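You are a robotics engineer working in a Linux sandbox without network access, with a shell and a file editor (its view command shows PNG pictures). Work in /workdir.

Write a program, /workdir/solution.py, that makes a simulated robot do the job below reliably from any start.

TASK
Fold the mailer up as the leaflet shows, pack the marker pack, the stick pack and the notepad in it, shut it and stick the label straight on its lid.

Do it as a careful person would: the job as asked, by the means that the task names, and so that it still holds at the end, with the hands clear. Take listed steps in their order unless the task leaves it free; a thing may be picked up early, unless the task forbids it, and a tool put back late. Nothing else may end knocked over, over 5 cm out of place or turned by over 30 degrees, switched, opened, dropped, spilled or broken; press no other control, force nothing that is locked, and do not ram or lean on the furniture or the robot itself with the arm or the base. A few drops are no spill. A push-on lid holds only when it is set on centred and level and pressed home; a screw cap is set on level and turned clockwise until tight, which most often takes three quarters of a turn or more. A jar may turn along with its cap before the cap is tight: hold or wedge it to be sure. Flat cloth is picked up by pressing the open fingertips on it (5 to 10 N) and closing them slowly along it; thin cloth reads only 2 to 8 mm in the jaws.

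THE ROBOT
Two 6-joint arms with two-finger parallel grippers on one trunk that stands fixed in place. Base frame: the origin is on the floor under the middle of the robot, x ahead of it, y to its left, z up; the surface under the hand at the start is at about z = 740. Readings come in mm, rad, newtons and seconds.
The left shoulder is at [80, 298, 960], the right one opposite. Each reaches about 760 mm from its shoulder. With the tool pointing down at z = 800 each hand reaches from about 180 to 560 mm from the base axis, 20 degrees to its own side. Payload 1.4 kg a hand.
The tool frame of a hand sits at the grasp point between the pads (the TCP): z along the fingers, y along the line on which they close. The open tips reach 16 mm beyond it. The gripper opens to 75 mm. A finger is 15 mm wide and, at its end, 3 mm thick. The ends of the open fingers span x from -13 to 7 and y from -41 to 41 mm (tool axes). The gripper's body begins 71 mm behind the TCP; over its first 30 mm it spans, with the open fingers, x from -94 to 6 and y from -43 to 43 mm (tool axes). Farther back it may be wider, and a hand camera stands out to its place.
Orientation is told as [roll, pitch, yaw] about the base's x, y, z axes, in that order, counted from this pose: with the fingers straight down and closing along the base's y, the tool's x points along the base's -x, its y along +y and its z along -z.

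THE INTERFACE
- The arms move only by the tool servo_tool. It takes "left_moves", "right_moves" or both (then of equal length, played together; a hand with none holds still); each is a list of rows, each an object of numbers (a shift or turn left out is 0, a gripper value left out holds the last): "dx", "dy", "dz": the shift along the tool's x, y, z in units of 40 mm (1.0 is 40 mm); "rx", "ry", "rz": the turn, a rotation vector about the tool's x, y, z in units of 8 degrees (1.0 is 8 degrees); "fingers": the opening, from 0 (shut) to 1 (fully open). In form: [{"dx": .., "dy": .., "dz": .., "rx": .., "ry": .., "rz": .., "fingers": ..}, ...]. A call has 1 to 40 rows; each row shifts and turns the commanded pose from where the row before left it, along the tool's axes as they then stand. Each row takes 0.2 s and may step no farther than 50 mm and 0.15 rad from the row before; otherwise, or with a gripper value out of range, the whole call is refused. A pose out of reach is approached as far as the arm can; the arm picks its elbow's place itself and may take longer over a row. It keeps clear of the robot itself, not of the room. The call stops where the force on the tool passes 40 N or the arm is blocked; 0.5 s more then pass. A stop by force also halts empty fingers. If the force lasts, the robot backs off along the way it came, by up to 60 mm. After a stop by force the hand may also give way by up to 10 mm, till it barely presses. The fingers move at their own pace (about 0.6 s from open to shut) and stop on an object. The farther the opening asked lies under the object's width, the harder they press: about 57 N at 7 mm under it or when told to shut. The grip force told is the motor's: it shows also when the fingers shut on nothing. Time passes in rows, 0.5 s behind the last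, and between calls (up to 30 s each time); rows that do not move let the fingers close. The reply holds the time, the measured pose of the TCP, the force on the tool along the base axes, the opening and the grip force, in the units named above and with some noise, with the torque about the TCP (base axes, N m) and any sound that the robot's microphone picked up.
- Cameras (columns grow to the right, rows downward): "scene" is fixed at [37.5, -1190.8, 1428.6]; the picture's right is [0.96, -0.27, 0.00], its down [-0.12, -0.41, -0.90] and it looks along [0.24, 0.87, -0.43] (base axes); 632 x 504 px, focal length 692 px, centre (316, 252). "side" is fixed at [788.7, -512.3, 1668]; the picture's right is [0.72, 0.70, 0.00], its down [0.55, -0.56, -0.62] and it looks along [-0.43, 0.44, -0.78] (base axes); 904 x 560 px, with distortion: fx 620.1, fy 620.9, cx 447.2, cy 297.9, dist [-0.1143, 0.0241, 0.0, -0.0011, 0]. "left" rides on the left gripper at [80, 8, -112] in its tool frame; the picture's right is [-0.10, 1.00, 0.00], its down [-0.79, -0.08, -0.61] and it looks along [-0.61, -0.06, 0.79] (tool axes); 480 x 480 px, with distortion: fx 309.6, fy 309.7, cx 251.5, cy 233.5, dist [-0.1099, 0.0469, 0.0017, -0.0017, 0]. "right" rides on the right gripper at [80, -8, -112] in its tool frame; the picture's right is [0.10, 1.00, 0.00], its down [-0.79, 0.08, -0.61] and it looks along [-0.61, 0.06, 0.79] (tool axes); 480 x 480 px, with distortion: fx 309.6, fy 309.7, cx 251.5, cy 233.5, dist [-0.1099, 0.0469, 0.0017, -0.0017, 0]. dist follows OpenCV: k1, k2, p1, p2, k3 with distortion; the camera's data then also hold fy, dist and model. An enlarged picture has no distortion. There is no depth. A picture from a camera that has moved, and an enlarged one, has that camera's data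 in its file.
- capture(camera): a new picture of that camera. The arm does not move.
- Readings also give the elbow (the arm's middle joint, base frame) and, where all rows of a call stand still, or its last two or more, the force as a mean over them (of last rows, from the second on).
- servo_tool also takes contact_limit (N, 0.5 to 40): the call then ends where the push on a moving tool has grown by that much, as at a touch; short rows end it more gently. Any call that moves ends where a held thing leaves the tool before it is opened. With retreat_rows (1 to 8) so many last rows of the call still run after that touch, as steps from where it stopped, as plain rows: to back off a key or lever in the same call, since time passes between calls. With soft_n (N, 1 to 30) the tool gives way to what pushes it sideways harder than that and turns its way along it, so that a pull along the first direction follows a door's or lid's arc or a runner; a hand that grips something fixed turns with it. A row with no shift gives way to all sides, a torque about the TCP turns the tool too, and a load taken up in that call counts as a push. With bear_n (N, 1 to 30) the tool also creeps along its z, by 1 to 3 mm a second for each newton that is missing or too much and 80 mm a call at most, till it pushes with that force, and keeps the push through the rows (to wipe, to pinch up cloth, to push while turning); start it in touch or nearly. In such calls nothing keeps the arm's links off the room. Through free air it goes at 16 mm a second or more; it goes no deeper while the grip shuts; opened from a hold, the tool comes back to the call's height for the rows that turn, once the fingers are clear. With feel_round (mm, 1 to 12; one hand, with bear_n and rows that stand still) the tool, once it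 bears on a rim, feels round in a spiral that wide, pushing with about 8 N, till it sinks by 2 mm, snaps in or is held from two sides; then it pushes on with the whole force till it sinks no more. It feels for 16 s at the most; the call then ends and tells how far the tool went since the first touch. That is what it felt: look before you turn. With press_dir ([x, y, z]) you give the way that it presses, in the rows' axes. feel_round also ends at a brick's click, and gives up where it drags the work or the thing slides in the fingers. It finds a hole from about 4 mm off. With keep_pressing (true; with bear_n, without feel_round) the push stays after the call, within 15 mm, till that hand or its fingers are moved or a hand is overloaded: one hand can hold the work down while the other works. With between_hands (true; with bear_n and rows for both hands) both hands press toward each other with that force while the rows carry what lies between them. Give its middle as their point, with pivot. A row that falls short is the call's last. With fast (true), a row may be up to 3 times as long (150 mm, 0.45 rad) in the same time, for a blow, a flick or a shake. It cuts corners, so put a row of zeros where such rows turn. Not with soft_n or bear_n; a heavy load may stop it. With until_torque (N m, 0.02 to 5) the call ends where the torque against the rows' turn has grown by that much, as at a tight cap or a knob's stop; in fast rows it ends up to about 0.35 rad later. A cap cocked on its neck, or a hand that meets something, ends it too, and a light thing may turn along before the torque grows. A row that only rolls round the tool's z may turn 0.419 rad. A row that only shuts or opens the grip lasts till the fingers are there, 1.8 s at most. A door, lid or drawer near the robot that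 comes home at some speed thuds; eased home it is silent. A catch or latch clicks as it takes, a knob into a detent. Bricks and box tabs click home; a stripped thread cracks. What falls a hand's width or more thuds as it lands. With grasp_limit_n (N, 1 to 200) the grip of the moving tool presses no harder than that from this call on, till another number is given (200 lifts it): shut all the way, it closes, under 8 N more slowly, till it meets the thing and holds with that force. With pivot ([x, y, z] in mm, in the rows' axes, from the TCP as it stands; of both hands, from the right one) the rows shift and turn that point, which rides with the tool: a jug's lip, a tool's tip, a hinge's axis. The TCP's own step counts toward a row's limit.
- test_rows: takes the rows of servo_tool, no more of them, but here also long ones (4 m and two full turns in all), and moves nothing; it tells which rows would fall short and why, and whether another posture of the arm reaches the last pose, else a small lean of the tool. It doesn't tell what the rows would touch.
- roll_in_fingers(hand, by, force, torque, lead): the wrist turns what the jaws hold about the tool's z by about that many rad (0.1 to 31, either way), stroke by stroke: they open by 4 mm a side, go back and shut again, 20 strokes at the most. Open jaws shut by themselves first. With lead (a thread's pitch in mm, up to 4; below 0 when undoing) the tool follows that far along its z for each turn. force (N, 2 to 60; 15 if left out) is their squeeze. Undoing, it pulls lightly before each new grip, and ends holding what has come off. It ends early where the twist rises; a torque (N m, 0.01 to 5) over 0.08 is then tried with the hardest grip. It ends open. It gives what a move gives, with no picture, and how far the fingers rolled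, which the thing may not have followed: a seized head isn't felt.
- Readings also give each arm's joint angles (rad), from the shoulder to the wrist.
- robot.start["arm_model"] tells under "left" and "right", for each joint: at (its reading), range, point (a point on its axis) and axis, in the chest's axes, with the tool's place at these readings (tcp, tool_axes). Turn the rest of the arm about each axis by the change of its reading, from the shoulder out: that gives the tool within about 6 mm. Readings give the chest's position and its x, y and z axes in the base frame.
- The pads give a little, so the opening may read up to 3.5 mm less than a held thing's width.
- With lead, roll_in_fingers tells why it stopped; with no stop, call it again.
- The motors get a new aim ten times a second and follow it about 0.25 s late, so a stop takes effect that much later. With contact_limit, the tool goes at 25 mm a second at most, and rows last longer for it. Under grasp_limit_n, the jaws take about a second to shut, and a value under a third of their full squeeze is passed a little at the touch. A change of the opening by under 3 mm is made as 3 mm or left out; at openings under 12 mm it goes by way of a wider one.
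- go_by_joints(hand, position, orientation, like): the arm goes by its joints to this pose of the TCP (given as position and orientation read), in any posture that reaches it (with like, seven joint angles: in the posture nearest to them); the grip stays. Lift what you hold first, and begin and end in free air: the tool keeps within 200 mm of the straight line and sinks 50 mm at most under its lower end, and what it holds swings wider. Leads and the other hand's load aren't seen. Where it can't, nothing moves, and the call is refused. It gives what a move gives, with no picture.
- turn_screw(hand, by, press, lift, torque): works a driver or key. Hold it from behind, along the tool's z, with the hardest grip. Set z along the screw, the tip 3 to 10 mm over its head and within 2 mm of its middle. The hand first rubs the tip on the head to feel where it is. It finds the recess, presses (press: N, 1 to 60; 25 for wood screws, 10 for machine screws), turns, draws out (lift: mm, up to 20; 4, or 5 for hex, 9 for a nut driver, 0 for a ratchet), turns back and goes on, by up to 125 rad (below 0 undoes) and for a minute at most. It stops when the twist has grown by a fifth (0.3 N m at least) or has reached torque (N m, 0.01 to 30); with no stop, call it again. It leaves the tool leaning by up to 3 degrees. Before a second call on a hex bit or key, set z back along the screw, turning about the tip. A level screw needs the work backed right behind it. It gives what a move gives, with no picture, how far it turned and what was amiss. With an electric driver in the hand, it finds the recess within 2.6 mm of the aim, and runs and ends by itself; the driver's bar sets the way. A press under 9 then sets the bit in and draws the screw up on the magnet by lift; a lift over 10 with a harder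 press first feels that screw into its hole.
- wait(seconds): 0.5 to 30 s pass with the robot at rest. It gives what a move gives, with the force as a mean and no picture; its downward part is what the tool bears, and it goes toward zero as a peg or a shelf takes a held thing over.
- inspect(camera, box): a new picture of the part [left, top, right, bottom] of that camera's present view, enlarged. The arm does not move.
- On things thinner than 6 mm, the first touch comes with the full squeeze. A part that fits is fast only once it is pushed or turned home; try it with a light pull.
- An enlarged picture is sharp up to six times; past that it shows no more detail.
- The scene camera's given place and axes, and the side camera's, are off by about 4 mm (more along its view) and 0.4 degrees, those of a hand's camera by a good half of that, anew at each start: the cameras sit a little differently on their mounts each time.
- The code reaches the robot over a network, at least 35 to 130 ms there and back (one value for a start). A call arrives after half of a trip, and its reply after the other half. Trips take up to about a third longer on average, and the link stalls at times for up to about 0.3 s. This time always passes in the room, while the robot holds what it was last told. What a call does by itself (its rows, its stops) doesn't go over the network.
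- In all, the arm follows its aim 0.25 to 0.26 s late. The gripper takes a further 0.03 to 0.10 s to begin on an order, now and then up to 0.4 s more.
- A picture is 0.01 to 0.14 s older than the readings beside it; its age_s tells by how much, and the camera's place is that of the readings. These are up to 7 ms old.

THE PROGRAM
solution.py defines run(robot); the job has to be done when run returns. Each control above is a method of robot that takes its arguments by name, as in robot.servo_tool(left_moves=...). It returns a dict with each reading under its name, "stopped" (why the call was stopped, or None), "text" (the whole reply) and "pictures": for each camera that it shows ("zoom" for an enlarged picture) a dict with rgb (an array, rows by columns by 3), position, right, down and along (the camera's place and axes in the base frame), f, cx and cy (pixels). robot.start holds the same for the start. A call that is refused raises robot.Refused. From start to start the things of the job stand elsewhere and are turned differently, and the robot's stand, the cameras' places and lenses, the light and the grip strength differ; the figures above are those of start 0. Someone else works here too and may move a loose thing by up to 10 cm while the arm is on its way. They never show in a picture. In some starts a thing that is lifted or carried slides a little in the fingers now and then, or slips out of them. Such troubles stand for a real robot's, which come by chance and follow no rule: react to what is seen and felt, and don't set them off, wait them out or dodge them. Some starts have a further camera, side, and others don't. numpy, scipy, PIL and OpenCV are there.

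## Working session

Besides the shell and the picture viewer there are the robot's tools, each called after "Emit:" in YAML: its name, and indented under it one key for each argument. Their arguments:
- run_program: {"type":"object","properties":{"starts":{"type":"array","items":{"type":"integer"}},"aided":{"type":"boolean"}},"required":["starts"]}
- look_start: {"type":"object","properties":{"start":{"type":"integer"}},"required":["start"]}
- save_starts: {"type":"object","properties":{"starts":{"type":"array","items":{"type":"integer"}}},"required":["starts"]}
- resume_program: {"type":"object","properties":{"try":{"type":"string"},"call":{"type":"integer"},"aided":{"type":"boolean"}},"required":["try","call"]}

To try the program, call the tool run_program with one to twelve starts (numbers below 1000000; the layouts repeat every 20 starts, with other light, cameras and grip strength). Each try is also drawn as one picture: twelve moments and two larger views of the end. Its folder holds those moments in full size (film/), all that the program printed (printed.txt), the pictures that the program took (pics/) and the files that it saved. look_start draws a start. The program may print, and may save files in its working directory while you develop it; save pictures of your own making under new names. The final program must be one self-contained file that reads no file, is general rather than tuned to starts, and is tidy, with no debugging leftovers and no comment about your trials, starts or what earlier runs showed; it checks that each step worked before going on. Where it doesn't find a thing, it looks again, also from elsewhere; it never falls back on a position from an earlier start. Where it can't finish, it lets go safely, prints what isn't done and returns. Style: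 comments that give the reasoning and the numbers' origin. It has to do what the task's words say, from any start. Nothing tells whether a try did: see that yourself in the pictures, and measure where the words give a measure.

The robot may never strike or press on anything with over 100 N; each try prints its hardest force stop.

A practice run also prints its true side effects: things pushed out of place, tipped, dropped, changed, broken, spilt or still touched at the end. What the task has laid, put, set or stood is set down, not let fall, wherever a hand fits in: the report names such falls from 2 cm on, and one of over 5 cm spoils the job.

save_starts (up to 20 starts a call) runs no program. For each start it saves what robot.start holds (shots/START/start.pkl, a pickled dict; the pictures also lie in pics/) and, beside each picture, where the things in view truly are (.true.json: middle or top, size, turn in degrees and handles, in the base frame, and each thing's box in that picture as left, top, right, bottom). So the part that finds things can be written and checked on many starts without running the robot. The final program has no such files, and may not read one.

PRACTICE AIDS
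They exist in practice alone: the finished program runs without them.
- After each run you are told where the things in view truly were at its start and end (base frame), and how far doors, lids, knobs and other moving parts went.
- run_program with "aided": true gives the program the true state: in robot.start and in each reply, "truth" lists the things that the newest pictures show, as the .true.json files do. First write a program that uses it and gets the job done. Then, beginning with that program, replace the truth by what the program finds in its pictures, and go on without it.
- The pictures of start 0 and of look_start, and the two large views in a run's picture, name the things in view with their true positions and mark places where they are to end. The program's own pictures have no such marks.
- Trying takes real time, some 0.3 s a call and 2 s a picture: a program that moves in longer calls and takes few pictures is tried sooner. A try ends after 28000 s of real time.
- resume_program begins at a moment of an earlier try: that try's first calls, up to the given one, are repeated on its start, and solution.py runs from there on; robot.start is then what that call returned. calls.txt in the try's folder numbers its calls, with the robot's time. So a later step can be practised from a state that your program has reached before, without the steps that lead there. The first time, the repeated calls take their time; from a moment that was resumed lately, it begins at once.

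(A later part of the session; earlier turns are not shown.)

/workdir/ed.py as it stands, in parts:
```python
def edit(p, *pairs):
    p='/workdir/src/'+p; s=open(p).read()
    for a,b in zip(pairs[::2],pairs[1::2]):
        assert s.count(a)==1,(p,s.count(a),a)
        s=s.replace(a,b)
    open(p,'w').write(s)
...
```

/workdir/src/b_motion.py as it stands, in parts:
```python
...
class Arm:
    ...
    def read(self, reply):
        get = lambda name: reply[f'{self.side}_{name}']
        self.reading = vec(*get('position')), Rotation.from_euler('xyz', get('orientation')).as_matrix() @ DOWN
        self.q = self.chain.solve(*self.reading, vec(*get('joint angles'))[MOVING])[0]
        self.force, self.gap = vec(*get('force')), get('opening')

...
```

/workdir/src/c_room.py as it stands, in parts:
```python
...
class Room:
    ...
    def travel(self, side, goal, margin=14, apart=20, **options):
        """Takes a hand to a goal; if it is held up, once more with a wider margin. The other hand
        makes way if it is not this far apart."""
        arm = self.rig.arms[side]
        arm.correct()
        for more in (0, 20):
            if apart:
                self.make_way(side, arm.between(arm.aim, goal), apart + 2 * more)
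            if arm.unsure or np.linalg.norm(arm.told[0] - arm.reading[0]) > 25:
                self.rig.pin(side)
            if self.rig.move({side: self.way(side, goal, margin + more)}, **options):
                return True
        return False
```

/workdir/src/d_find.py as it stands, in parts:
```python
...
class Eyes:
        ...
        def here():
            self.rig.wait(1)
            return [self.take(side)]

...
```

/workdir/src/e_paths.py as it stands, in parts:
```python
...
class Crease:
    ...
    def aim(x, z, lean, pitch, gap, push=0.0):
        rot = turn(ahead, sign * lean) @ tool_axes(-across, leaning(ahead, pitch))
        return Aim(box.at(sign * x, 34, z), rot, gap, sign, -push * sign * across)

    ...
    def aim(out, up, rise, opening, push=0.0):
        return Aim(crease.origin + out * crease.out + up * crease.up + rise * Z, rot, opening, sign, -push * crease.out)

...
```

```bash
cd /workdir && python3 - <<'E'
exec(open('ed.py').read())
edit('c_room.py', """            if arm.unsure or np.linalg.norm(arm.told[0] - arm.reading[0]) > 25:
""", """            if arm.unsure or np.linalg.norm(arm.here(arm.aim.finger).at - arm.aim.at) > 13:
""")
E
cp -r src src_116 && ./mk.sh src/[a-c]_*.py src/d_eye.py src/d_find.py src/[e-k]_*.py && sed -n 1,60p src/a_geo.py
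```

```text
built
"""Folds a mailer, packs it, shuts it and labels it, with two soft arms and cameras that give no depth.

The flat blank is a known shape, so it first serves as the target on which arms and cameras are calibrated.
From then on a model of the mailer (its place and the angle of each crease) is fitted to new pictures after
every step, and the hands' ways are laid out in the mailer's frame. Lengths are in mm, forces in newtons, and
angles in degrees, except those of the joints.
"""
import contextlib
import copy
import functools
import itertools
import re

import cv2
import numpy as np
from scipy import ndimage
from scipy.spatial.distance import cdist
from scipy.spatial.transform import Rotation

X, Y, Z = np.eye(3)
TABLE = 740.0                          # height of the table top
DOWN = np.diag([-1.0, 1.0, -1.0])      # tool axes at roll = pitch = yaw = 0
OTHER = {'left': 'right', 'right': 'left'}
POSE = ('x', 'y', 'yaw')


class Unfinished(Exception):
    """The job cannot go on; the text tells why."""


def vec(*values):
    return np.array(values, float)


def unit(v):
    return v / np.linalg.norm(v)


def cos(degrees):
    return np.cos(np.radians(degrees))


def sin(degrees):
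    return np.sin(np.radians(degrees))


def turn(axis, degrees=None):
    """Rotation matrix about an axis, or of a rotation vector in rad."""
    axis = np.asarray(axis, float)
    return cv2.Rodrigues(axis if degrees is None else unit(axis) * np.radians(degrees))[0]


def turn_vector(rotation):
    return Rotation.from_matrix(rotation).as_rotvec()


def wrap(degrees):
    return (degrees + 180) % 360 - 180
```

Emit:
run_program:
  starts: [140,141,142,143,145,146,147,148,149,153,154,155]

```text
start 140: the program ran to its end; ended at 1731 s after 991 calls; force stops 0; side effects: none; picture: runs/116_start140/film.png
truly, at the start (base frame, mm): mailer middle [355.0, 52.0, 741.0], turned -175.0 degrees; marker pack middle [563.0, 260.0, 750.0], turned -115.0 degrees; mailer inside top [355.0, 48.0, 743.0], turned -175.0 degrees; stick pack middle [463.0, 258.0, 750.0], turned 108.0 degrees; notepad middle [357.0, 299.0, 749.0], turned -25.0 degrees; label middle [359.0, -420.0, 815.0], turned -77.0 degrees; mailer back wall middle [363.0, -44.0, 741.0], turned to -0.0 degrees (shut 90.0, open 0.0); mailer front wall middle [346.0, 148.0, 741.0], turned to 0.0 degrees (shut 90.0, open 0.0); mailer lid middle [371.0, -139.0, 741.0], turned to 0.0 degrees (shut 90.0, open 0.0); mailer right back ear middle [234.0, -54.0, 741.0], turned to 0.0 degrees (shut 90.0, open 0.0); mailer right lid wing middle [255.0, -150.0, 741.0], turned to 0.0 degrees (shut 90.0, open 0.0); mailer right front ear middle [218.0, 136.0, 741.0], turned to -0.0 degrees (shut 90.0, open 0.0); mailer left front ear middle [475.0, 158.0, 741.0], turned to -0.0 degrees (shut 90.0, open 0.0); mailer right outer wall middle [219.0, 41.0, 741.0], turned to -0.0 degrees (shut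 90.0, open 0.0); mailer tuck flap middle [378.0, -230.0, 741.0], turned to -0.0 degrees (shut 90.0, open 0.0); mailer left lid wing middle [487.0, -130.0, 741.0], turned to 0.0 degrees (shut 90.0, open 0.0)
truly, at the end (base frame, mm): mailer middle [429.0, 17.0, 741.0], turned -75.0 degrees; marker pack middle [458.0, 27.0, 753.0], turned 104.0 degrees; mailer inside top [433.0, 18.0, 743.0], turned -75.0 degrees; stick pack middle [409.0, 11.0, 753.0], turned -76.0 degrees; notepad middle [434.0, 18.0, 773.0], turned -75.0 degrees; label middle [435.0, -2.0, 806.0], turned -75.0 degrees; label feeder middle [398.0, -411.0, 777.0], turned -77.0 degrees; mailer left wall top middle [404.0, 114.0, 807.0], turned to 89.9 degrees (shut 90.0, open 0.0); mailer left front ear middle [369.0, 105.0, 773.0], turned to 89.6 degrees (shut 90.0, open 0.0); mailer left outer wall middle [403.0, 117.0, 774.0], turned to 89.6 degrees (shut 90.0, open 0.0); mailer left inner wall middle [405.0, 110.0, 775.0], turned to 89.5 degrees (shut 90.0, open 0.0); mailer left lid wing middle [407.0, 104.0, 780.0], turned to 96.0 degrees (shut 90.0, open 0.0); mailer left back ear middle [437.0, 123.0, 772.0], turned to 89.6 degrees (shut 90.0, open 0.0); mailer right front ear middle [419.0, -89.0, 773.0], turned to 89.6 degrees (shut 90.0, open 0.0); mailer right wall top middle [454.0, -80.0, 807.0], turned to 89.2 degrees (shut 90.0, open 0.0); mailer right outer wall middle [455.0, -83.0, 774.0], turned to 89.6 degrees (shut 90.0, open 0.0)
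truly, parts that move: mailer back wall turns from 90 (shut) to 0 (open) degrees: -0 at the start, -0 to 91.1 on the way, 90.6 at the end; mailer front wall turns from 90 (shut) to 0 (open) degrees: 0 at the start, -0.1 to 146.7 on the way, 89.4 at the end; mailer lid turns from 90 (shut) to 0 (open) degrees: 0 at the start, -26.2 to 91.5 on the way, 91.5 at the end; mailer right back ear turns from 90 (shut) to 0 (open) degrees: 0 at the start, 0 to 157.6 on the way, 89.6 at the end; mailer right lid wing turns from 90 (shut) to 0 (open) degrees: 0 at the start, 0 to 159.5 on the way, 94.8 at the end; mailer right front ear turns from 90 (shut) to 0 (open) degrees: -0 at the start, -27.9 to 158.2 on the way, 89.6 at the end; mailer left front ear turns from 90 (shut) to 0 (open) degrees: -0 at the start, -27.9 to 159.2 on the way, 89.6 at the end; mailer right outer wall turns from 90 (shut) to 0 (open) degrees: -0 at the start, -0 to 90.5 on the way, 89.6 at the end
The label is 3 mm from its place and 0 degrees askew.
The mailer is folded, packed, shut and labelled.

start 141: the program ran to its end; ended at 1827 s after 986 calls; force stops 0; side effects: none; picture: runs/116_start141/film.png
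truly, at the start (base frame, mm): mailer middle [437.0, -112.0, 741.0], turned 2.0 degrees; marker pack middle [487.0, 335.0, 750.0], turned 25.0 degrees; mailer inside top [437.0, -108.0, 743.0], turned 2.0 degrees; stick pack middle [247.0, 209.0, 750.0], turned 148.0 degrees; notepad middle [266.0, 430.0, 749.0], turned -51.0 degrees; label middle [256.0, -389.0, 815.0], turned -79.0 degrees; mailer left outer wall middle [301.0, -117.0, 741.0], turned to 0.0 degrees (shut 90.0, open 0.0); mailer left wall top middle [265.0, -118.0, 741.0], turned to 0.0 degrees (shut 90.0, open 0.0); mailer left back ear middle [305.0, -21.0, 741.0], turned to 0.0 degrees (shut 90.0, open 0.0); mailer left inner wall middle [230.0, -119.0, 741.0], turned to 0.0 degrees (shut 90.0, open 0.0); mailer left front ear middle [312.0, -211.0, 741.0], turned to -0.0 degrees (shut 90.0, open 0.0); mailer back wall middle [434.0, -15.0, 741.0], turned to -0.0 degrees (shut 90.0, open 0.0); mailer front wall middle [441.0, -208.0, 741.0], turned to 0.0 degrees (shut 90.0, open 0.0); mailer left lid wing middle [314.0, 77.0, 741.0], turned to 0.0 degrees (shut 90.0, open 0.0); mailer tuck flap middle [427.0, 171.0, 741.0], turned to -0.0 degrees (shut 90.0, open 0.0); mailer lid middle [430.0, 80.0, 741.0], turned to 0.0 degrees (shut 90.0, open 0.0)
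truly, at the end (base frame, mm): mailer middle [425.0, 16.0, 741.0], turned -76.0 degrees; marker pack middle [456.0, 25.0, 753.0], turned -77.0 degrees; mailer inside top [429.0, 17.0, 743.0], turned -76.0 degrees; stick pack middle [407.0, 10.0, 753.0], turned 104.0 degrees; notepad middle [431.0, 12.0, 773.0], turned -76.0 degrees; label middle [431.0, -6.0, 806.0], turned -75.0 degrees; label feeder middle [296.0, -382.0, 777.0], turned -79.0 degrees; mailer left wall top middle [401.0, 113.0, 806.0], turned to 92.6 degrees (shut 90.0, open 0.0); mailer left front ear middle [366.0, 104.0, 773.0], turned to 89.6 degrees (shut 90.0, open 0.0); mailer left outer wall middle [400.0, 116.0, 774.0], turned to 89.6 degrees (shut 90.0, open 0.0); mailer left inner wall middle [402.0, 109.0, 774.0], turned to 86.7 degrees (shut 90.0, open 0.0); mailer left lid wing middle [404.0, 103.0, 780.0], turned to 95.4 degrees (shut 90.0, open 0.0); mailer left back ear middle [435.0, 121.0, 772.0], turned to 89.6 degrees (shut 90.0, open 0.0); mailer right front ear middle [415.0, -90.0, 773.0], turned to 89.6 degrees (shut 90.0, open 0.0); mailer right wall top middle [450.0, -82.0, 807.0], turned to 87.7 degrees (shut 90.0, open 0.0); mailer right outer wall middle [450.0, -85.0, 774.0], turned to 89.6 degrees (shut 90.0, open 0.0)
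truly, parts that move: mailer left outer wall turns from 90 (shut) to 0 (open) degrees: 0 at the start, 0 to 90.5 on the way, 89.6 at the end; mailer left wall top turns from 90 (shut) to 0 (open) degrees: 0 at the start, 0 to 93.9 on the way, 92.6 at the end; mailer left back ear turns from 90 (shut) to 0 (open) degrees: 0 at the start, 0 to 159 on the way, 89.6 at the end; mailer left inner wall turns from 90 (shut) to 0 (open) degrees: 0 at the start, 0 to 129.2 on the way, 86.7 at the end; mailer left front ear turns from 90 (shut) to 0 (open) degrees: -0 at the start, -46.3 to 156.3 on the way, 89.6 at the end; mailer back wall turns from 90 (shut) to 0 (open) degrees: -0 at the start, -0 to 91.1 on the way, 91.1 at the end; mailer front wall turns from 90 (shut) to 0 (open) degrees: 0 at the start, 0 to 151.5 on the way, 89.3 at the end; mailer left lid wing turns from 90 (shut) to 0 (open) degrees: 0 at the start, 0 to 161.1 on the way, 95.4 at the end
The label is 2 mm from its place and 1 degrees askew.
The mailer is folded, packed, shut and labelled.

start 142: the program ran to its end; ended at 429 s after 271 calls; force stops 0; side effects: none; picture: runs/116_start142/film.png
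truly, at the start (base frame, mm): mailer middle [383.0, 50.0, 741.0], turned -91.0 degrees; marker pack middle [549.0, 373.0, 750.0], turned 176.0 degrees; mailer inside top [387.0, 50.0, 743.0], turned -91.0 degrees; stick pack middle [503.0, 534.0, 750.0], turned -147.0 degrees; notepad middle [352.0, 505.0, 749.0], turned 48.0 degrees; label middle [478.0, -359.0, 815.0], turned -59.0 degrees; mailer left inner wall middle [386.0, 257.0, 741.0], turned to 0.0 degrees (shut 90.0, open 0.0); mailer left wall top middle [385.0, 221.0, 741.0], turned to 0.0 degrees (shut 90.0, open 0.0); label feeder middle [513.0, -338.0, 777.0], turned -59.0 degrees; mailer left front ear middle [290.0, 180.0, 741.0], turned to -0.0 degrees (shut 90.0, open 0.0); mailer left outer wall middle [385.0, 186.0, 741.0], turned to 0.0 degrees (shut 90.0, open 0.0); mailer right inner wall middle [380.0, -158.0, 741.0], turned to 0.0 degrees (shut 90.0, open 0.0); mailer left back ear middle [480.0, 177.0, 741.0], turned to 0.0 degrees (shut 90.0, open 0.0); mailer right wall top middle [380.0, -122.0, 741.0], turned to 0.0 degrees (shut 90.0, open 0.0); mailer right front ear middle [286.0, -78.0, 741.0], turned to -0.0 degrees (shut 90.0, open 0.0); mailer right outer wall middle [381.0, -86.0, 741.0], turned to 0.0 degrees (shut 90.0, open 0.0)
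truly, at the end (base frame, mm): mailer middle [381.0, 5.0, 741.0], turned -105.0 degrees; marker pack middle [549.0, 373.0, 750.0], turned 176.0 degrees; mailer inside top [385.0, 4.0, 743.0], turned -105.0 degrees; stick pack middle [503.0, 534.0, 750.0], turned -147.0 degrees; notepad middle [352.0, 505.0, 749.0], turned 48.0 degrees; label middle [478.0, -359.0, 815.0], turned -59.0 degrees; mailer right inner wall middle [328.0, -196.0, 742.0], turned to -0.0 degrees (shut 90.0, open 0.0); mailer left front ear middle [342.0, 147.0, 772.0], turned to -18.7 degrees (shut 90.0, open 0.0); mailer right wall top middle [337.0, -161.0, 742.0], turned to 0.2 degrees (shut 90.0, open 0.0); mailer left inner wall middle [434.0, 205.0, 742.0], turned to 0.0 degrees (shut 90.0, open 0.0); label feeder middle [513.0, -338.0, 777.0], turned -59.0 degrees; mailer right front ear middle [277.0, -99.0, 772.0], turned to -18.7 degrees (shut 90.0, open 0.0); mailer left wall top middle [425.0, 171.0, 742.0], turned to 0.0 degrees (shut 90.0, open 0.0); mailer right outer wall middle [347.0, -127.0, 742.0], turned to 0.0 degrees (shut 90.0, open 0.0); mailer left outer wall middle [416.0, 136.0, 742.0], turned to 0.0 degrees (shut 90.0, open 0.0); mailer right back ear middle [440.0, -144.0, 742.0], turned to 0.0 degrees (shut 90.0, open 0.0)
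truly, parts that move: mailer left inner wall turns from 90 (shut) to 0 (open) degrees: 0 at the start, 0 to 0 on the way, 0 at the end; mailer left wall top turns from 90 (shut) to 0 (open) degrees: 0 at the start, 0 to 0 on the way, 0 at the end; mailer left front ear turns from 90 (shut) to 0 (open) degrees: -0 at the start, -38.9 to -0 on the way, -18.7 at the end; mailer left outer wall turns from 90 (shut) to 0 (open) degrees: 0 at the start, 0 to 0.1 on the way, 0 at the end; mailer right inner wall turns from 90 (shut) to 0 (open) degrees: 0 at the start, 0 to 0 on the way, -0 at the end; mailer left back ear turns from 90 (shut) to 0 (open) degrees: 0 at the start, 0 to 0.1 on the way, 0.1 at the end; mailer right wall top turns from 90 (shut) to 0 (open) degrees: 0 at the start, 0 to 0.2 on the way, 0.2 at the end; mailer right front ear turns from 90 (shut) to 0 (open) degrees: -0 at the start, -38.9 to -0 on the way, -18.7 at the end
Broke off: the mailer is not where or how it should be
Broke off: the mailer is not where or how it should be
Broke off: the mailer is not where or how it should be
Not done: raise the front wall; turn the left front ear in; turn the right front ear in; turn the left back ear in; turn the right back ear in; lift the left side flap; lift the right side flap; raise the back wall and roll the side walls in; pack the marker pack; pack the stick pack; pack the notepad; fold the left wing; fold the right wing; shut the lid; lay the label on the lid; press the label down; check the mailer

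start 143: the program ran to its end; ended at 1883 s after 1076 calls; force stops 0; side effects: none; picture: runs/116_start143/film.png
truly, at the start (base frame, mm): mailer middle [466.0, -85.0, 741.0], turned -114.0 degrees; marker pack middle [701.0, 332.0, 750.0], turned 63.0 degrees; mailer inside top [469.0, -87.0, 743.0], turned -114.0 degrees; stick pack middle [558.0, 290.0, 750.0], turned 19.0 degrees; notepad middle [425.0, 200.0, 749.0], turned 117.0 degrees; label middle [405.0, -472.0, 815.0], turned -52.0 degrees; mailer right front ear middle [327.0, -165.0, 741.0], turned to -0.0 degrees (shut 90.0, open 0.0); mailer front wall middle [378.0, -46.0, 741.0], turned to 0.0 degrees (shut 90.0, open 0.0); mailer right outer wall middle [411.0, -210.0, 741.0], turned to 0.0 degrees (shut 90.0, open 0.0); mailer right wall top middle [396.0, -243.0, 741.0], turned to 0.0 degrees (shut 90.0, open 0.0); mailer right inner wall middle [382.0, -275.0, 741.0], turned to 0.0 degrees (shut 90.0, open 0.0); mailer right back ear middle [501.0, -241.0, 741.0], turned to 0.0 degrees (shut 90.0, open 0.0); mailer left front ear middle [430.0, 71.0, 741.0], turned to -0.0 degrees (shut 90.0, open 0.0); mailer back wall middle [554.0, -124.0, 741.0], turned to -0.0 degrees (shut 90.0, open 0.0); mailer left outer wall middle [520.0, 39.0, 741.0], turned to 0.0 degrees (shut 90.0, open 0.0); mailer left wall top middle [535.0, 72.0, 741.0], turned to 0.0 degrees (shut 90.0, open 0.0)
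truly, at the end (base frame, mm): mailer middle [436.0, 11.0, 741.0], turned -77.0 degrees; marker pack middle [470.0, 19.0, 753.0], turned -77.0 degrees; stick pack middle [420.0, 2.0, 753.0], turned -81.0 degrees; notepad middle [438.0, 9.0, 773.0], turned -78.0 degrees; label middle [441.0, -10.0, 806.0], turned -77.0 degrees; label feeder middle [437.0, -447.0, 777.0], turned -52.0 degrees; mailer left wall top middle [414.0, 108.0, 807.0], turned to 88.1 degrees (shut 90.0, open 0.0); mailer left front ear middle [379.0, 100.0, 773.0], turned to 89.6 degrees (shut 90.0, open 0.0); mailer left outer wall middle [413.0, 112.0, 774.0], turned to 89.6 degrees (shut 90.0, open 0.0); mailer left inner wall middle [415.0, 105.0, 775.0], turned to 91.3 degrees (shut 90.0, open 0.0); mailer left lid wing middle [416.0, 98.0, 780.0], turned to 94.8 degrees (shut 90.0, open 0.0); mailer left back ear middle [447.0, 116.0, 772.0], turned to 89.6 degrees (shut 90.0, open 0.0); mailer right front ear middle [424.0, -95.0, 773.0], turned to 89.6 degrees (shut 90.0, open 0.0); mailer right wall top middle [459.0, -87.0, 807.0], turned to 88.2 degrees (shut 90.0, open 0.0); mailer right outer wall middle [460.0, -90.0, 774.0], turned to 89.6 degrees (shut 90.0, open 0.0); mailer right inner wall middle [458.0, -83.0, 775.0], turned to 91.2 degrees (shut 90.0, open 0.0)
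truly, parts that move: mailer right front ear turns from 90 (shut) to 0 (open) degrees: -0 at the start, -29 to 157.3 on the way, 89.6 at the end; mailer front wall turns from 90 (shut) to 0 (open) degrees: 0 at the start, 0 to 147.3 on the way, 89.3 at the end; mailer right outer wall turns from 90 (shut) to 0 (open) degrees: 0 at the start, 0 to 90.5 on the way, 89.6 at the end; mailer right wall top turns from 90 (shut) to 0 (open) degrees: 0 at the start, -0.2 to 89.5 on the way, 88.2 at the end; mailer right inner wall turns from 90 (shut) to 0 (open) degrees: 0 at the start, 0 to 129.8 on the way, 91.2 at the end; mailer right back ear turns from 90 (shut) to 0 (open) degrees: 0 at the start, 0 to 160.6 on the way, 89.6 at the end; mailer left front ear turns from 90 (shut) to 0 (open) degrees: -0 at the start, -29 to 157 on the way, 89.6 at the end; mailer back wall turns from 90 (shut) to 0 (open) degrees: -0 at the start, -0 to 91.1 on the way, 91.1 at the end
The label is 2 mm from its place and 1 degrees askew.
The mailer is folded, packed, shut and labelled.

start 145: the program ran to its end; ended at 1827 s after 1003 calls; force stops 0; side effects: none; picture: runs/116_start145/film.png
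truly, at the start (base frame, mm): mailer middle [448.0, 91.0, 741.0], turned -113.0 degrees; marker pack middle [561.0, 557.0, 750.0], turned 20.0 degrees; mailer inside top [452.0, 90.0, 743.0], turned -113.0 degrees; stick pack middle [541.0, 455.0, 750.0], turned 9.0 degrees; notepad middle [684.0, 229.0, 749.0], turned -54.0 degrees; label middle [489.0, -236.0, 815.0], turned -95.0 degrees; mailer right front ear middle [310.0, 11.0, 741.0], turned to -0.0 degrees (shut 90.0, open 0.0); mailer right wall top middle [380.0, -67.0, 741.0], turned to 0.0 degrees (shut 90.0, open 0.0); mailer right inner wall middle [366.0, -99.0, 741.0], turned to 0.0 degrees (shut 90.0, open 0.0); mailer right outer wall middle [394.0, -34.0, 741.0], turned to 0.0 degrees (shut 90.0, open 0.0); mailer front wall middle [360.0, 129.0, 741.0], turned to 0.0 degrees (shut 90.0, open 0.0); mailer left front ear middle [412.0, 247.0, 741.0], turned to -0.0 degrees (shut 90.0, open 0.0); mailer right back ear middle [485.0, -65.0, 741.0], turned to 0.0 degrees (shut 90.0, open 0.0); mailer left outer wall middle [502.0, 216.0, 741.0], turned to 0.0 degrees (shut 90.0, open 0.0); mailer left wall top middle [517.0, 249.0, 741.0], turned to 0.0 degrees (shut 90.0, open 0.0); mailer back wall middle [537.0, 53.0, 741.0], turned to -0.0 degrees (shut 90.0, open 0.0)
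truly, at the end (base frame, mm): mailer middle [421.0, 62.0, 741.0], turned -98.0 degrees; marker pack middle [457.0, 50.0, 753.0], turned -98.0 degrees; mailer inside top [425.0, 61.0, 743.0], turned -98.0 degrees; stick pack middle [404.0, 56.0, 753.0], turned -99.0 degrees; notepad middle [425.0, 66.0, 773.0], turned 83.0 degrees; label middle [419.0, 44.0, 806.0], turned -97.0 degrees; mailer left front ear middle [399.0, 166.0, 773.0], turned to 89.6 degrees (shut 90.0, open 0.0); mailer left wall top middle [434.0, 161.0, 807.0], turned to 87.8 degrees (shut 90.0, open 0.0); mailer left outer wall middle [434.0, 164.0, 774.0], turned to 89.6 degrees (shut 90.0, open 0.0); mailer left inner wall middle [433.0, 157.0, 775.0], turned to 91.6 degrees (shut 90.0, open 0.0); mailer left lid wing middle [433.0, 150.0, 780.0], turned to 95.9 degrees (shut 90.0, open 0.0); mailer left back ear middle [468.0, 156.0, 772.0], turned to 89.6 degrees (shut 90.0, open 0.0); label feeder middle [529.0, -239.0, 777.0], turned -95.0 degrees; mailer front wall middle [357.0, 70.0, 774.0], turned to 89.4 degrees (shut 90.0, open 0.0); mailer tuck flap middle [360.0, 70.0, 773.0], turned to 88.5 degrees (shut 90.0, open 0.0); mailer lid middle [421.0, 62.0, 804.0], turned to 91.1 degrees (shut 90.0, open 0.0)
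truly, parts that move: mailer right front ear turns from 90 (shut) to 0 (open) degrees: -0 at the start, -42.9 to 159.4 on the way, 89.6 at the end; mailer right wall top turns from 90 (shut) to 0 (open) degrees: 0 at the start, -0.1 to 89.2 on the way, 88.1 at the end; mailer right inner wall turns from 90 (shut) to 0 (open) degrees: 0 at the start, 0 to 133.8 on the way, 91.3 at the end; mailer right outer wall turns from 90 (shut) to 0 (open) degrees: 0 at the start, 0 to 90.5 on the way, 89.6 at the end; mailer front wall turns from 90 (shut) to 0 (open) degrees: 0 at the start, 0 to 150.6 on the way, 89.4 at the end; mailer left front ear turns from 90 (shut) to 0 (open) degrees: -0 at the start, -42.9 to 156.4 on the way, 89.6 at the end; mailer right back ear turns from 90 (shut) to 0 (open) degrees: 0 at the start, 0 to 156.2 on the way, 89.6 at the end; mailer left outer wall turns from 90 (shut) to 0 (open) degrees: 0 at the start, 0 to 90.5 on the way, 89.6 at the end
The label is 4 mm from its place and 0 degrees askew.
The mailer is folded, packed, shut and labelled.

start 146: the program ran to its end; ended at 1767 s after 977 calls; force stops 0; side effects: none; picture: runs/116_start146/film.png
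truly, at the start (base frame, mm): mailer middle [293.0, 50.0, 741.0], turned -97.0 degrees; marker pack middle [367.0, 360.0, 750.0], turned -5.0 degrees; mailer inside top [297.0, 50.0, 743.0], turned -97.0 degrees; stick pack middle [522.0, 384.0, 750.0], turned 75.0 degrees; notepad middle [349.0, 489.0, 749.0], turned 118.0 degrees; label middle [268.0, -364.0, 815.0], turned -70.0 degrees; mailer front wall middle [197.0, 63.0, 741.0], turned to 0.0 degrees (shut 90.0, open 0.0); mailer right outer wall middle [275.0, -85.0, 741.0], turned to 0.0 degrees (shut 90.0, open 0.0); mailer right front ear middle [182.0, -65.0, 741.0], turned to -0.0 degrees (shut 90.0, open 0.0); mailer back wall middle [389.0, 38.0, 741.0], turned to -0.0 degrees (shut 90.0, open 0.0); mailer right wall top middle [271.0, -120.0, 741.0], turned to 0.0 degrees (shut 90.0, open 0.0); mailer right back ear middle [371.0, -89.0, 741.0], turned to 0.0 degrees (shut 90.0, open 0.0); mailer right inner wall middle [266.0, -155.0, 741.0], turned to 0.0 degrees (shut 90.0, open 0.0); mailer left inner wall middle [319.0, 256.0, 741.0], turned to 0.0 degrees (shut 90.0, open 0.0); mailer left outer wall middle [310.0, 185.0, 741.0], turned to 0.0 degrees (shut 90.0, open 0.0); mailer left front ear middle [215.0, 190.0, 741.0], turned to -0.0 degrees (shut 90.0, open 0.0)
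truly, at the end (base frame, mm): mailer middle [428.0, 22.0, 741.0], turned -76.0 degrees; marker pack middle [461.0, 29.0, 753.0], turned -76.0 degrees; mailer inside top [431.0, 23.0, 743.0], turned -76.0 degrees; stick pack middle [408.0, 24.0, 753.0], turned 104.0 degrees; notepad middle [428.0, 25.0, 773.0], turned -76.0 degrees; label middle [433.0, 2.0, 806.0], turned -76.0 degrees; label feeder middle [306.0, -350.0, 777.0], turned -70.0 degrees; mailer left wall top middle [403.0, 119.0, 806.0], turned to 93.2 degrees (shut 90.0, open 0.0); mailer left front ear middle [368.0, 110.0, 773.0], turned to 89.6 degrees (shut 90.0, open 0.0); mailer left outer wall middle [402.0, 123.0, 774.0], turned to 89.6 degrees (shut 90.0, open 0.0); mailer left inner wall middle [404.0, 116.0, 774.0], turned to 86.2 degrees (shut 90.0, open 0.0); mailer left lid wing middle [406.0, 109.0, 780.0], turned to 95.5 degrees (shut 90.0, open 0.0); mailer left back ear middle [437.0, 128.0, 772.0], turned to 89.6 degrees (shut 90.0, open 0.0); mailer right front ear middle [417.0, -84.0, 773.0], turned to 89.6 degrees (shut 90.0, open 0.0); mailer right wall top middle [452.0, -75.0, 806.0], turned to 93.1 degrees (shut 90.0, open 0.0); mailer right outer wall middle [453.0, -78.0, 774.0], turned to 89.6 degrees (shut 90.0, open 0.0)
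truly, parts that move: mailer front wall turns from 90 (shut) to 0 (open) degrees: 0 at the start, 0 to 152 on the way, 89.2 at the end; mailer right outer wall turns from 90 (shut) to 0 (open) degrees: 0 at the start, 0 to 90.5 on the way, 89.6 at the end; mailer right front ear turns from 90 (shut) to 0 (open) degrees: -0 at the start, -48 to 156.7 on the way, 89.6 at the end; mailer back wall turns from 90 (shut) to 0 (open) degrees: -0 at the start, -0 to 91.2 on the way, 91.1 at the end; mailer right wall top turns from 90 (shut) to 0 (open) degrees: 0 at the start, 0 to 93.7 on the way, 93.1 at the end; mailer right back ear turns from 90 (shut) to 0 (open) degrees: 0 at the start, 0 to 158.9 on the way, 89.6 at the end; mailer right inner wall turns from 90 (shut) to 0 (open) degrees: 0 at the start, 0 to 125.3 on the way, 86.3 at the end; mailer left inner wall turns from 90 (shut) to 0 (open) degrees: 0 at the start, 0 to 129.6 on the way, 86.2 at the end
The label is 1 mm from its place and 0 degrees askew.
The mailer is folded, packed, shut and labelled.

start 147: the program ran to its end; ended at 1799 s after 1005 calls; force stops 0; side effects: none; picture: runs/116_start147/film.png
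truly, at the start (base frame, mm): mailer middle [353.0, 88.0, 741.0], turned -124.0 degrees; marker pack middle [428.0, 473.0, 750.0], turned 82.0 degrees; mailer inside top [356.0, 85.0, 743.0], turned -124.0 degrees; stick pack middle [569.0, 283.0, 750.0], turned -34.0 degrees; notepad middle [240.0, 435.0, 749.0], turned 2.0 degrees; label middle [395.0, -347.0, 815.0], turned -77.0 degrees; mailer right outer wall middle [276.0, -25.0, 741.0], turned to 0.0 degrees (shut 90.0, open 0.0); mailer left front ear middle [347.0, 247.0, 741.0], turned to -0.0 degrees (shut 90.0, open 0.0); mailer right wall top middle [256.0, -54.0, 741.0], turned to 0.0 degrees (shut 90.0, open 0.0); mailer right front ear middle [202.0, 35.0, 741.0], turned to -0.0 degrees (shut 90.0, open 0.0); mailer right inner wall middle [236.0, -84.0, 741.0], turned to 0.0 degrees (shut 90.0, open 0.0); mailer right back ear middle [359.0, -72.0, 741.0], turned to 0.0 degrees (shut 90.0, open 0.0); mailer front wall middle [273.0, 142.0, 741.0], turned to 0.0 degrees (shut 90.0, open 0.0); mailer back wall middle [433.0, 33.0, 741.0], turned to -0.0 degrees (shut 90.0, open 0.0); mailer left wall top middle [450.0, 230.0, 741.0], turned to 0.0 degrees (shut 90.0, open 0.0); mailer left inner wall middle [470.0, 259.0, 741.0], turned to 0.0 degrees (shut 90.0, open 0.0)
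truly, at the end (base frame, mm): mailer middle [432.0, 21.0, 741.0], turned -75.0 degrees; marker pack middle [466.0, 31.0, 753.0], turned -75.0 degrees; mailer inside top [436.0, 22.0, 743.0], turned -75.0 degrees; stick pack middle [419.0, 9.0, 753.0], turned -77.0 degrees; notepad middle [433.0, 15.0, 773.0], turned -76.0 degrees; label middle [441.0, -1.0, 806.0], turned -75.0 degrees; label feeder middle [434.0, -338.0, 777.0], turned -77.0 degrees; mailer left wall top middle [406.0, 118.0, 807.0], turned to 87.7 degrees (shut 90.0, open 0.0); mailer left front ear middle [372.0, 109.0, 773.0], turned to 89.6 degrees (shut 90.0, open 0.0); mailer left outer wall middle [405.0, 121.0, 774.0], turned to 89.6 degrees (shut 90.0, open 0.0); mailer left inner wall middle [407.0, 114.0, 775.0], turned to 91.6 degrees (shut 90.0, open 0.0); mailer left lid wing middle [409.0, 108.0, 780.0], turned to 95.4 degrees (shut 90.0, open 0.0); mailer left back ear middle [440.0, 127.0, 772.0], turned to 89.6 degrees (shut 90.0, open 0.0); mailer right front ear middle [424.0, -85.0, 773.0], turned to 89.6 degrees (shut 90.0, open 0.0); mailer right wall top middle [459.0, -75.0, 807.0], turned to 87.8 degrees (shut 90.0, open 0.0); mailer right outer wall middle [460.0, -78.0, 774.0], turned to 89.6 degrees (shut 90.0, open 0.0)
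truly, parts that move: mailer right outer wall turns from 90 (shut) to 0 (open) degrees: 0 at the start, 0 to 90.5 on the way, 89.6 at the end; mailer left front ear turns from 90 (shut) to 0 (open) degrees: -0 at the start, -46.6 to 157.8 on the way, 89.6 at the end; mailer right wall top turns from 90 (shut) to 0 (open) degrees: 0 at the start, -0.2 to 89.1 on the way, 87.8 at the end; mailer right front ear turns from 90 (shut) to 0 (open) degrees: -0 at the start, -46.6 to 157.5 on the way, 89.6 at the end; mailer right inner wall turns from 90 (shut) to 0 (open) degrees: 0 at the start, 0 to 128.2 on the way, 91.5 at the end; mailer right back ear turns from 90 (shut) to 0 (open) degrees: 0 at the start, 0 to 156.8 on the way, 89.6 at the end; mailer front wall turns from 90 (shut) to 0 (open) degrees: 0 at the start, 0 to 151.6 on the way, 89.2 at the end; mailer back wall turns from 90 (shut) to 0 (open) degrees: -0 at the start, -0 to 91.2 on the way, 91.1 at the end
The label is 6 mm from its place and 1 degrees askew.
The mailer is folded, packed, shut and labelled.

start 148: the program ran to its end; ended at 1779 s after 968 calls; force stops 0; side effects: none; picture: runs/116_start148/film.png
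truly, at the start (base frame, mm): mailer middle [386.0, -13.0, 741.0], turned -112.0 degrees; marker pack middle [471.0, 487.0, 750.0], turned 167.0 degrees; mailer inside top [390.0, -14.0, 743.0], turned -112.0 degrees; stick pack middle [312.0, 372.0, 750.0], turned -93.0 degrees; notepad middle [303.0, 237.0, 749.0], turned -21.0 degrees; label middle [398.0, -379.0, 815.0], turned -84.0 degrees; label feeder middle [438.0, -375.0, 777.0], turned -84.0 degrees; mailer left front ear middle [347.0, 142.0, 741.0], turned to -0.0 degrees (shut 90.0, open 0.0); mailer left inner wall middle [465.0, 179.0, 741.0], turned to 0.0 degrees (shut 90.0, open 0.0); mailer right inner wall middle [308.0, -205.0, 741.0], turned to 0.0 degrees (shut 90.0, open 0.0); mailer left wall top middle [452.0, 146.0, 741.0], turned to 0.0 degrees (shut 90.0, open 0.0); mailer left outer wall middle [438.0, 113.0, 741.0], turned to 0.0 degrees (shut 90.0, open 0.0); mailer right wall top middle [321.0, -172.0, 741.0], turned to 0.0 degrees (shut 90.0, open 0.0); mailer right outer wall middle [335.0, -139.0, 741.0], turned to 0.0 degrees (shut 90.0, open 0.0); mailer right back ear middle [426.0, -168.0, 741.0], turned to 0.0 degrees (shut 90.0, open 0.0); mailer front wall middle [297.0, 24.0, 741.0], turned to 0.0 degrees (shut 90.0, open 0.0)
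truly, at the end (base frame, mm): mailer middle [419.0, 16.0, 741.0], turned -76.0 degrees; marker pack middle [453.0, 19.0, 753.0], turned 103.0 degrees; mailer inside top [423.0, 17.0, 743.0], turned -76.0 degrees; stick pack middle [401.0, 12.0, 753.0], turned 103.0 degrees; notepad middle [424.0, 15.0, 773.0], turned -76.0 degrees; label middle [425.0, -5.0, 806.0], turned -75.0 degrees; label feeder middle [438.0, -375.0, 777.0], turned -84.0 degrees; mailer left wall top middle [395.0, 113.0, 807.0], turned to 87.5 degrees (shut 90.0, open 0.0); mailer left outer wall middle [394.0, 117.0, 774.0], turned to 89.6 degrees (shut 90.0, open 0.0); mailer left inner wall middle [396.0, 110.0, 775.0], turned to 91.9 degrees (shut 90.0, open 0.0); mailer left lid wing middle [398.0, 104.0, 780.0], turned to 94.6 degrees (shut 90.0, open 0.0); mailer left back ear middle [429.0, 122.0, 772.0], turned to 89.6 degrees (shut 90.0, open 0.0); mailer right front ear middle [408.0, -90.0, 773.0], turned to 89.6 degrees (shut 90.0, open 0.0); mailer right wall top middle [443.0, -81.0, 806.0], turned to 90.4 degrees (shut 90.0, open 0.0); mailer right outer wall middle [443.0, -85.0, 774.0], turned to 89.6 degrees (shut 90.0, open 0.0); mailer right inner wall middle [442.0, -78.0, 774.0], turned to 88.9 degrees (shut 90.0, open 0.0)
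truly, parts that move: mailer left front ear turns from 90 (shut) to 0 (open) degrees: -0 at the start, -41.3 to 157 on the way, 89.6 at the end; mailer left inner wall turns from 90 (shut) to 0 (open) degrees: 0 at the start, 0 to 127.4 on the way, 91.9 at the end; mailer right inner wall turns from 90 (shut) to 0 (open) degrees: 0 at the start, 0 to 126.9 on the way, 88.9 at the end; mailer left wall top turns from 90 (shut) to 0 (open) degrees: 0 at the start, 0 to 88.8 on the way, 87.5 at the end; mailer left outer wall turns from 90 (shut) to 0 (open) degrees: 0 at the start, 0 to 90.5 on the way, 89.6 at the end; mailer right wall top turns from 90 (shut) to 0 (open) degrees: 0 at the start, 0 to 91.4 on the way, 90.4 at the end; mailer right outer wall turns from 90 (shut) to 0 (open) degrees: 0 at the start, 0 to 90.5 on the way, 89.6 at the end; mailer right back ear turns from 90 (shut) to 0 (open) degrees: 0 at the start, 0 to 155.9 on the way, 89.6 at the end
The label is 2 mm from its place and 2 degrees askew.
The mailer is folded, packed, shut and labelled.

start 149: the program ran to its end; ended at 1821 s after 1034 calls; force stops 0; side effects: none; picture: runs/116_start149/film.png
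truly, at the start (base frame, mm): mailer middle [457.0, -36.0, 741.0], turned 125.0 degrees; marker pack middle [607.0, 297.0, 750.0], turned 131.0 degrees; mailer inside top [454.0, -38.0, 743.0], turned 125.0 degrees; stick pack middle [335.0, 258.0, 750.0], turned -106.0 degrees; notepad middle [605.0, 156.0, 749.0], turned 139.0 degrees; label middle [457.0, -408.0, 815.0], turned -78.0 degrees; mailer lid middle [300.0, -146.0, 741.0], turned to 0.0 degrees (shut 90.0, open 0.0); mailer back wall middle [378.0, -91.0, 741.0], turned to -0.0 degrees (shut 90.0, open 0.0); mailer tuck flap middle [225.0, -198.0, 741.0], turned to -0.0 degrees (shut 90.0, open 0.0); mailer right lid wing middle [233.0, -51.0, 741.0], turned to 0.0 degrees (shut 90.0, open 0.0); mailer left lid wing middle [366.0, -242.0, 741.0], turned to 0.0 degrees (shut 90.0, open 0.0); mailer right inner wall middle [339.0, 134.0, 741.0], turned to 0.0 degrees (shut 90.0, open 0.0); mailer right back ear middle [305.0, 15.0, 741.0], turned to 0.0 degrees (shut 90.0, open 0.0); mailer right wall top middle [359.0, 105.0, 741.0], turned to 0.0 degrees (shut 90.0, open 0.0); mailer left back ear middle [453.0, -196.0, 741.0], turned to 0.0 degrees (shut 90.0, open 0.0); mailer right outer wall middle [379.0, 75.0, 741.0], turned to 0.0 degrees (shut 90.0, open 0.0)
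truly, at the end (base frame, mm): mailer middle [437.0, 21.0, 741.0], turned -75.0 degrees; marker pack middle [469.0, 30.0, 753.0], turned 105.0 degrees; mailer inside top [441.0, 22.0, 743.0], turned -75.0 degrees; stick pack middle [421.0, 19.0, 753.0], turned 104.0 degrees; notepad middle [438.0, 23.0, 773.0], turned 104.0 degrees; label middle [437.0, 1.0, 806.0], turned -76.0 degrees; label feeder middle [497.0, -399.0, 777.0], turned -78.0 degrees; mailer left wall top middle [412.0, 118.0, 806.0], turned to 92.2 degrees (shut 90.0, open 0.0); mailer left front ear middle [377.0, 109.0, 773.0], turned to 89.6 degrees (shut 90.0, open 0.0); mailer left outer wall middle [411.0, 122.0, 774.0], turned to 89.6 degrees (shut 90.0, open 0.0); mailer left inner wall middle [413.0, 115.0, 774.0], turned to 87.2 degrees (shut 90.0, open 0.0); mailer left lid wing middle [414.0, 108.0, 780.0], turned to 95.1 degrees (shut 90.0, open 0.0); mailer left back ear middle [445.0, 127.0, 772.0], turned to 89.6 degrees (shut 90.0, open 0.0); mailer right front ear middle [428.0, -84.0, 773.0], turned to 89.6 degrees (shut 90.0, open 0.0); mailer right wall top middle [463.0, -75.0, 806.0], turned to 93.0 degrees (shut 90.0, open 0.0); mailer right outer wall middle [464.0, -79.0, 774.0], turned to 89.6 degrees (shut 90.0, open 0.0)
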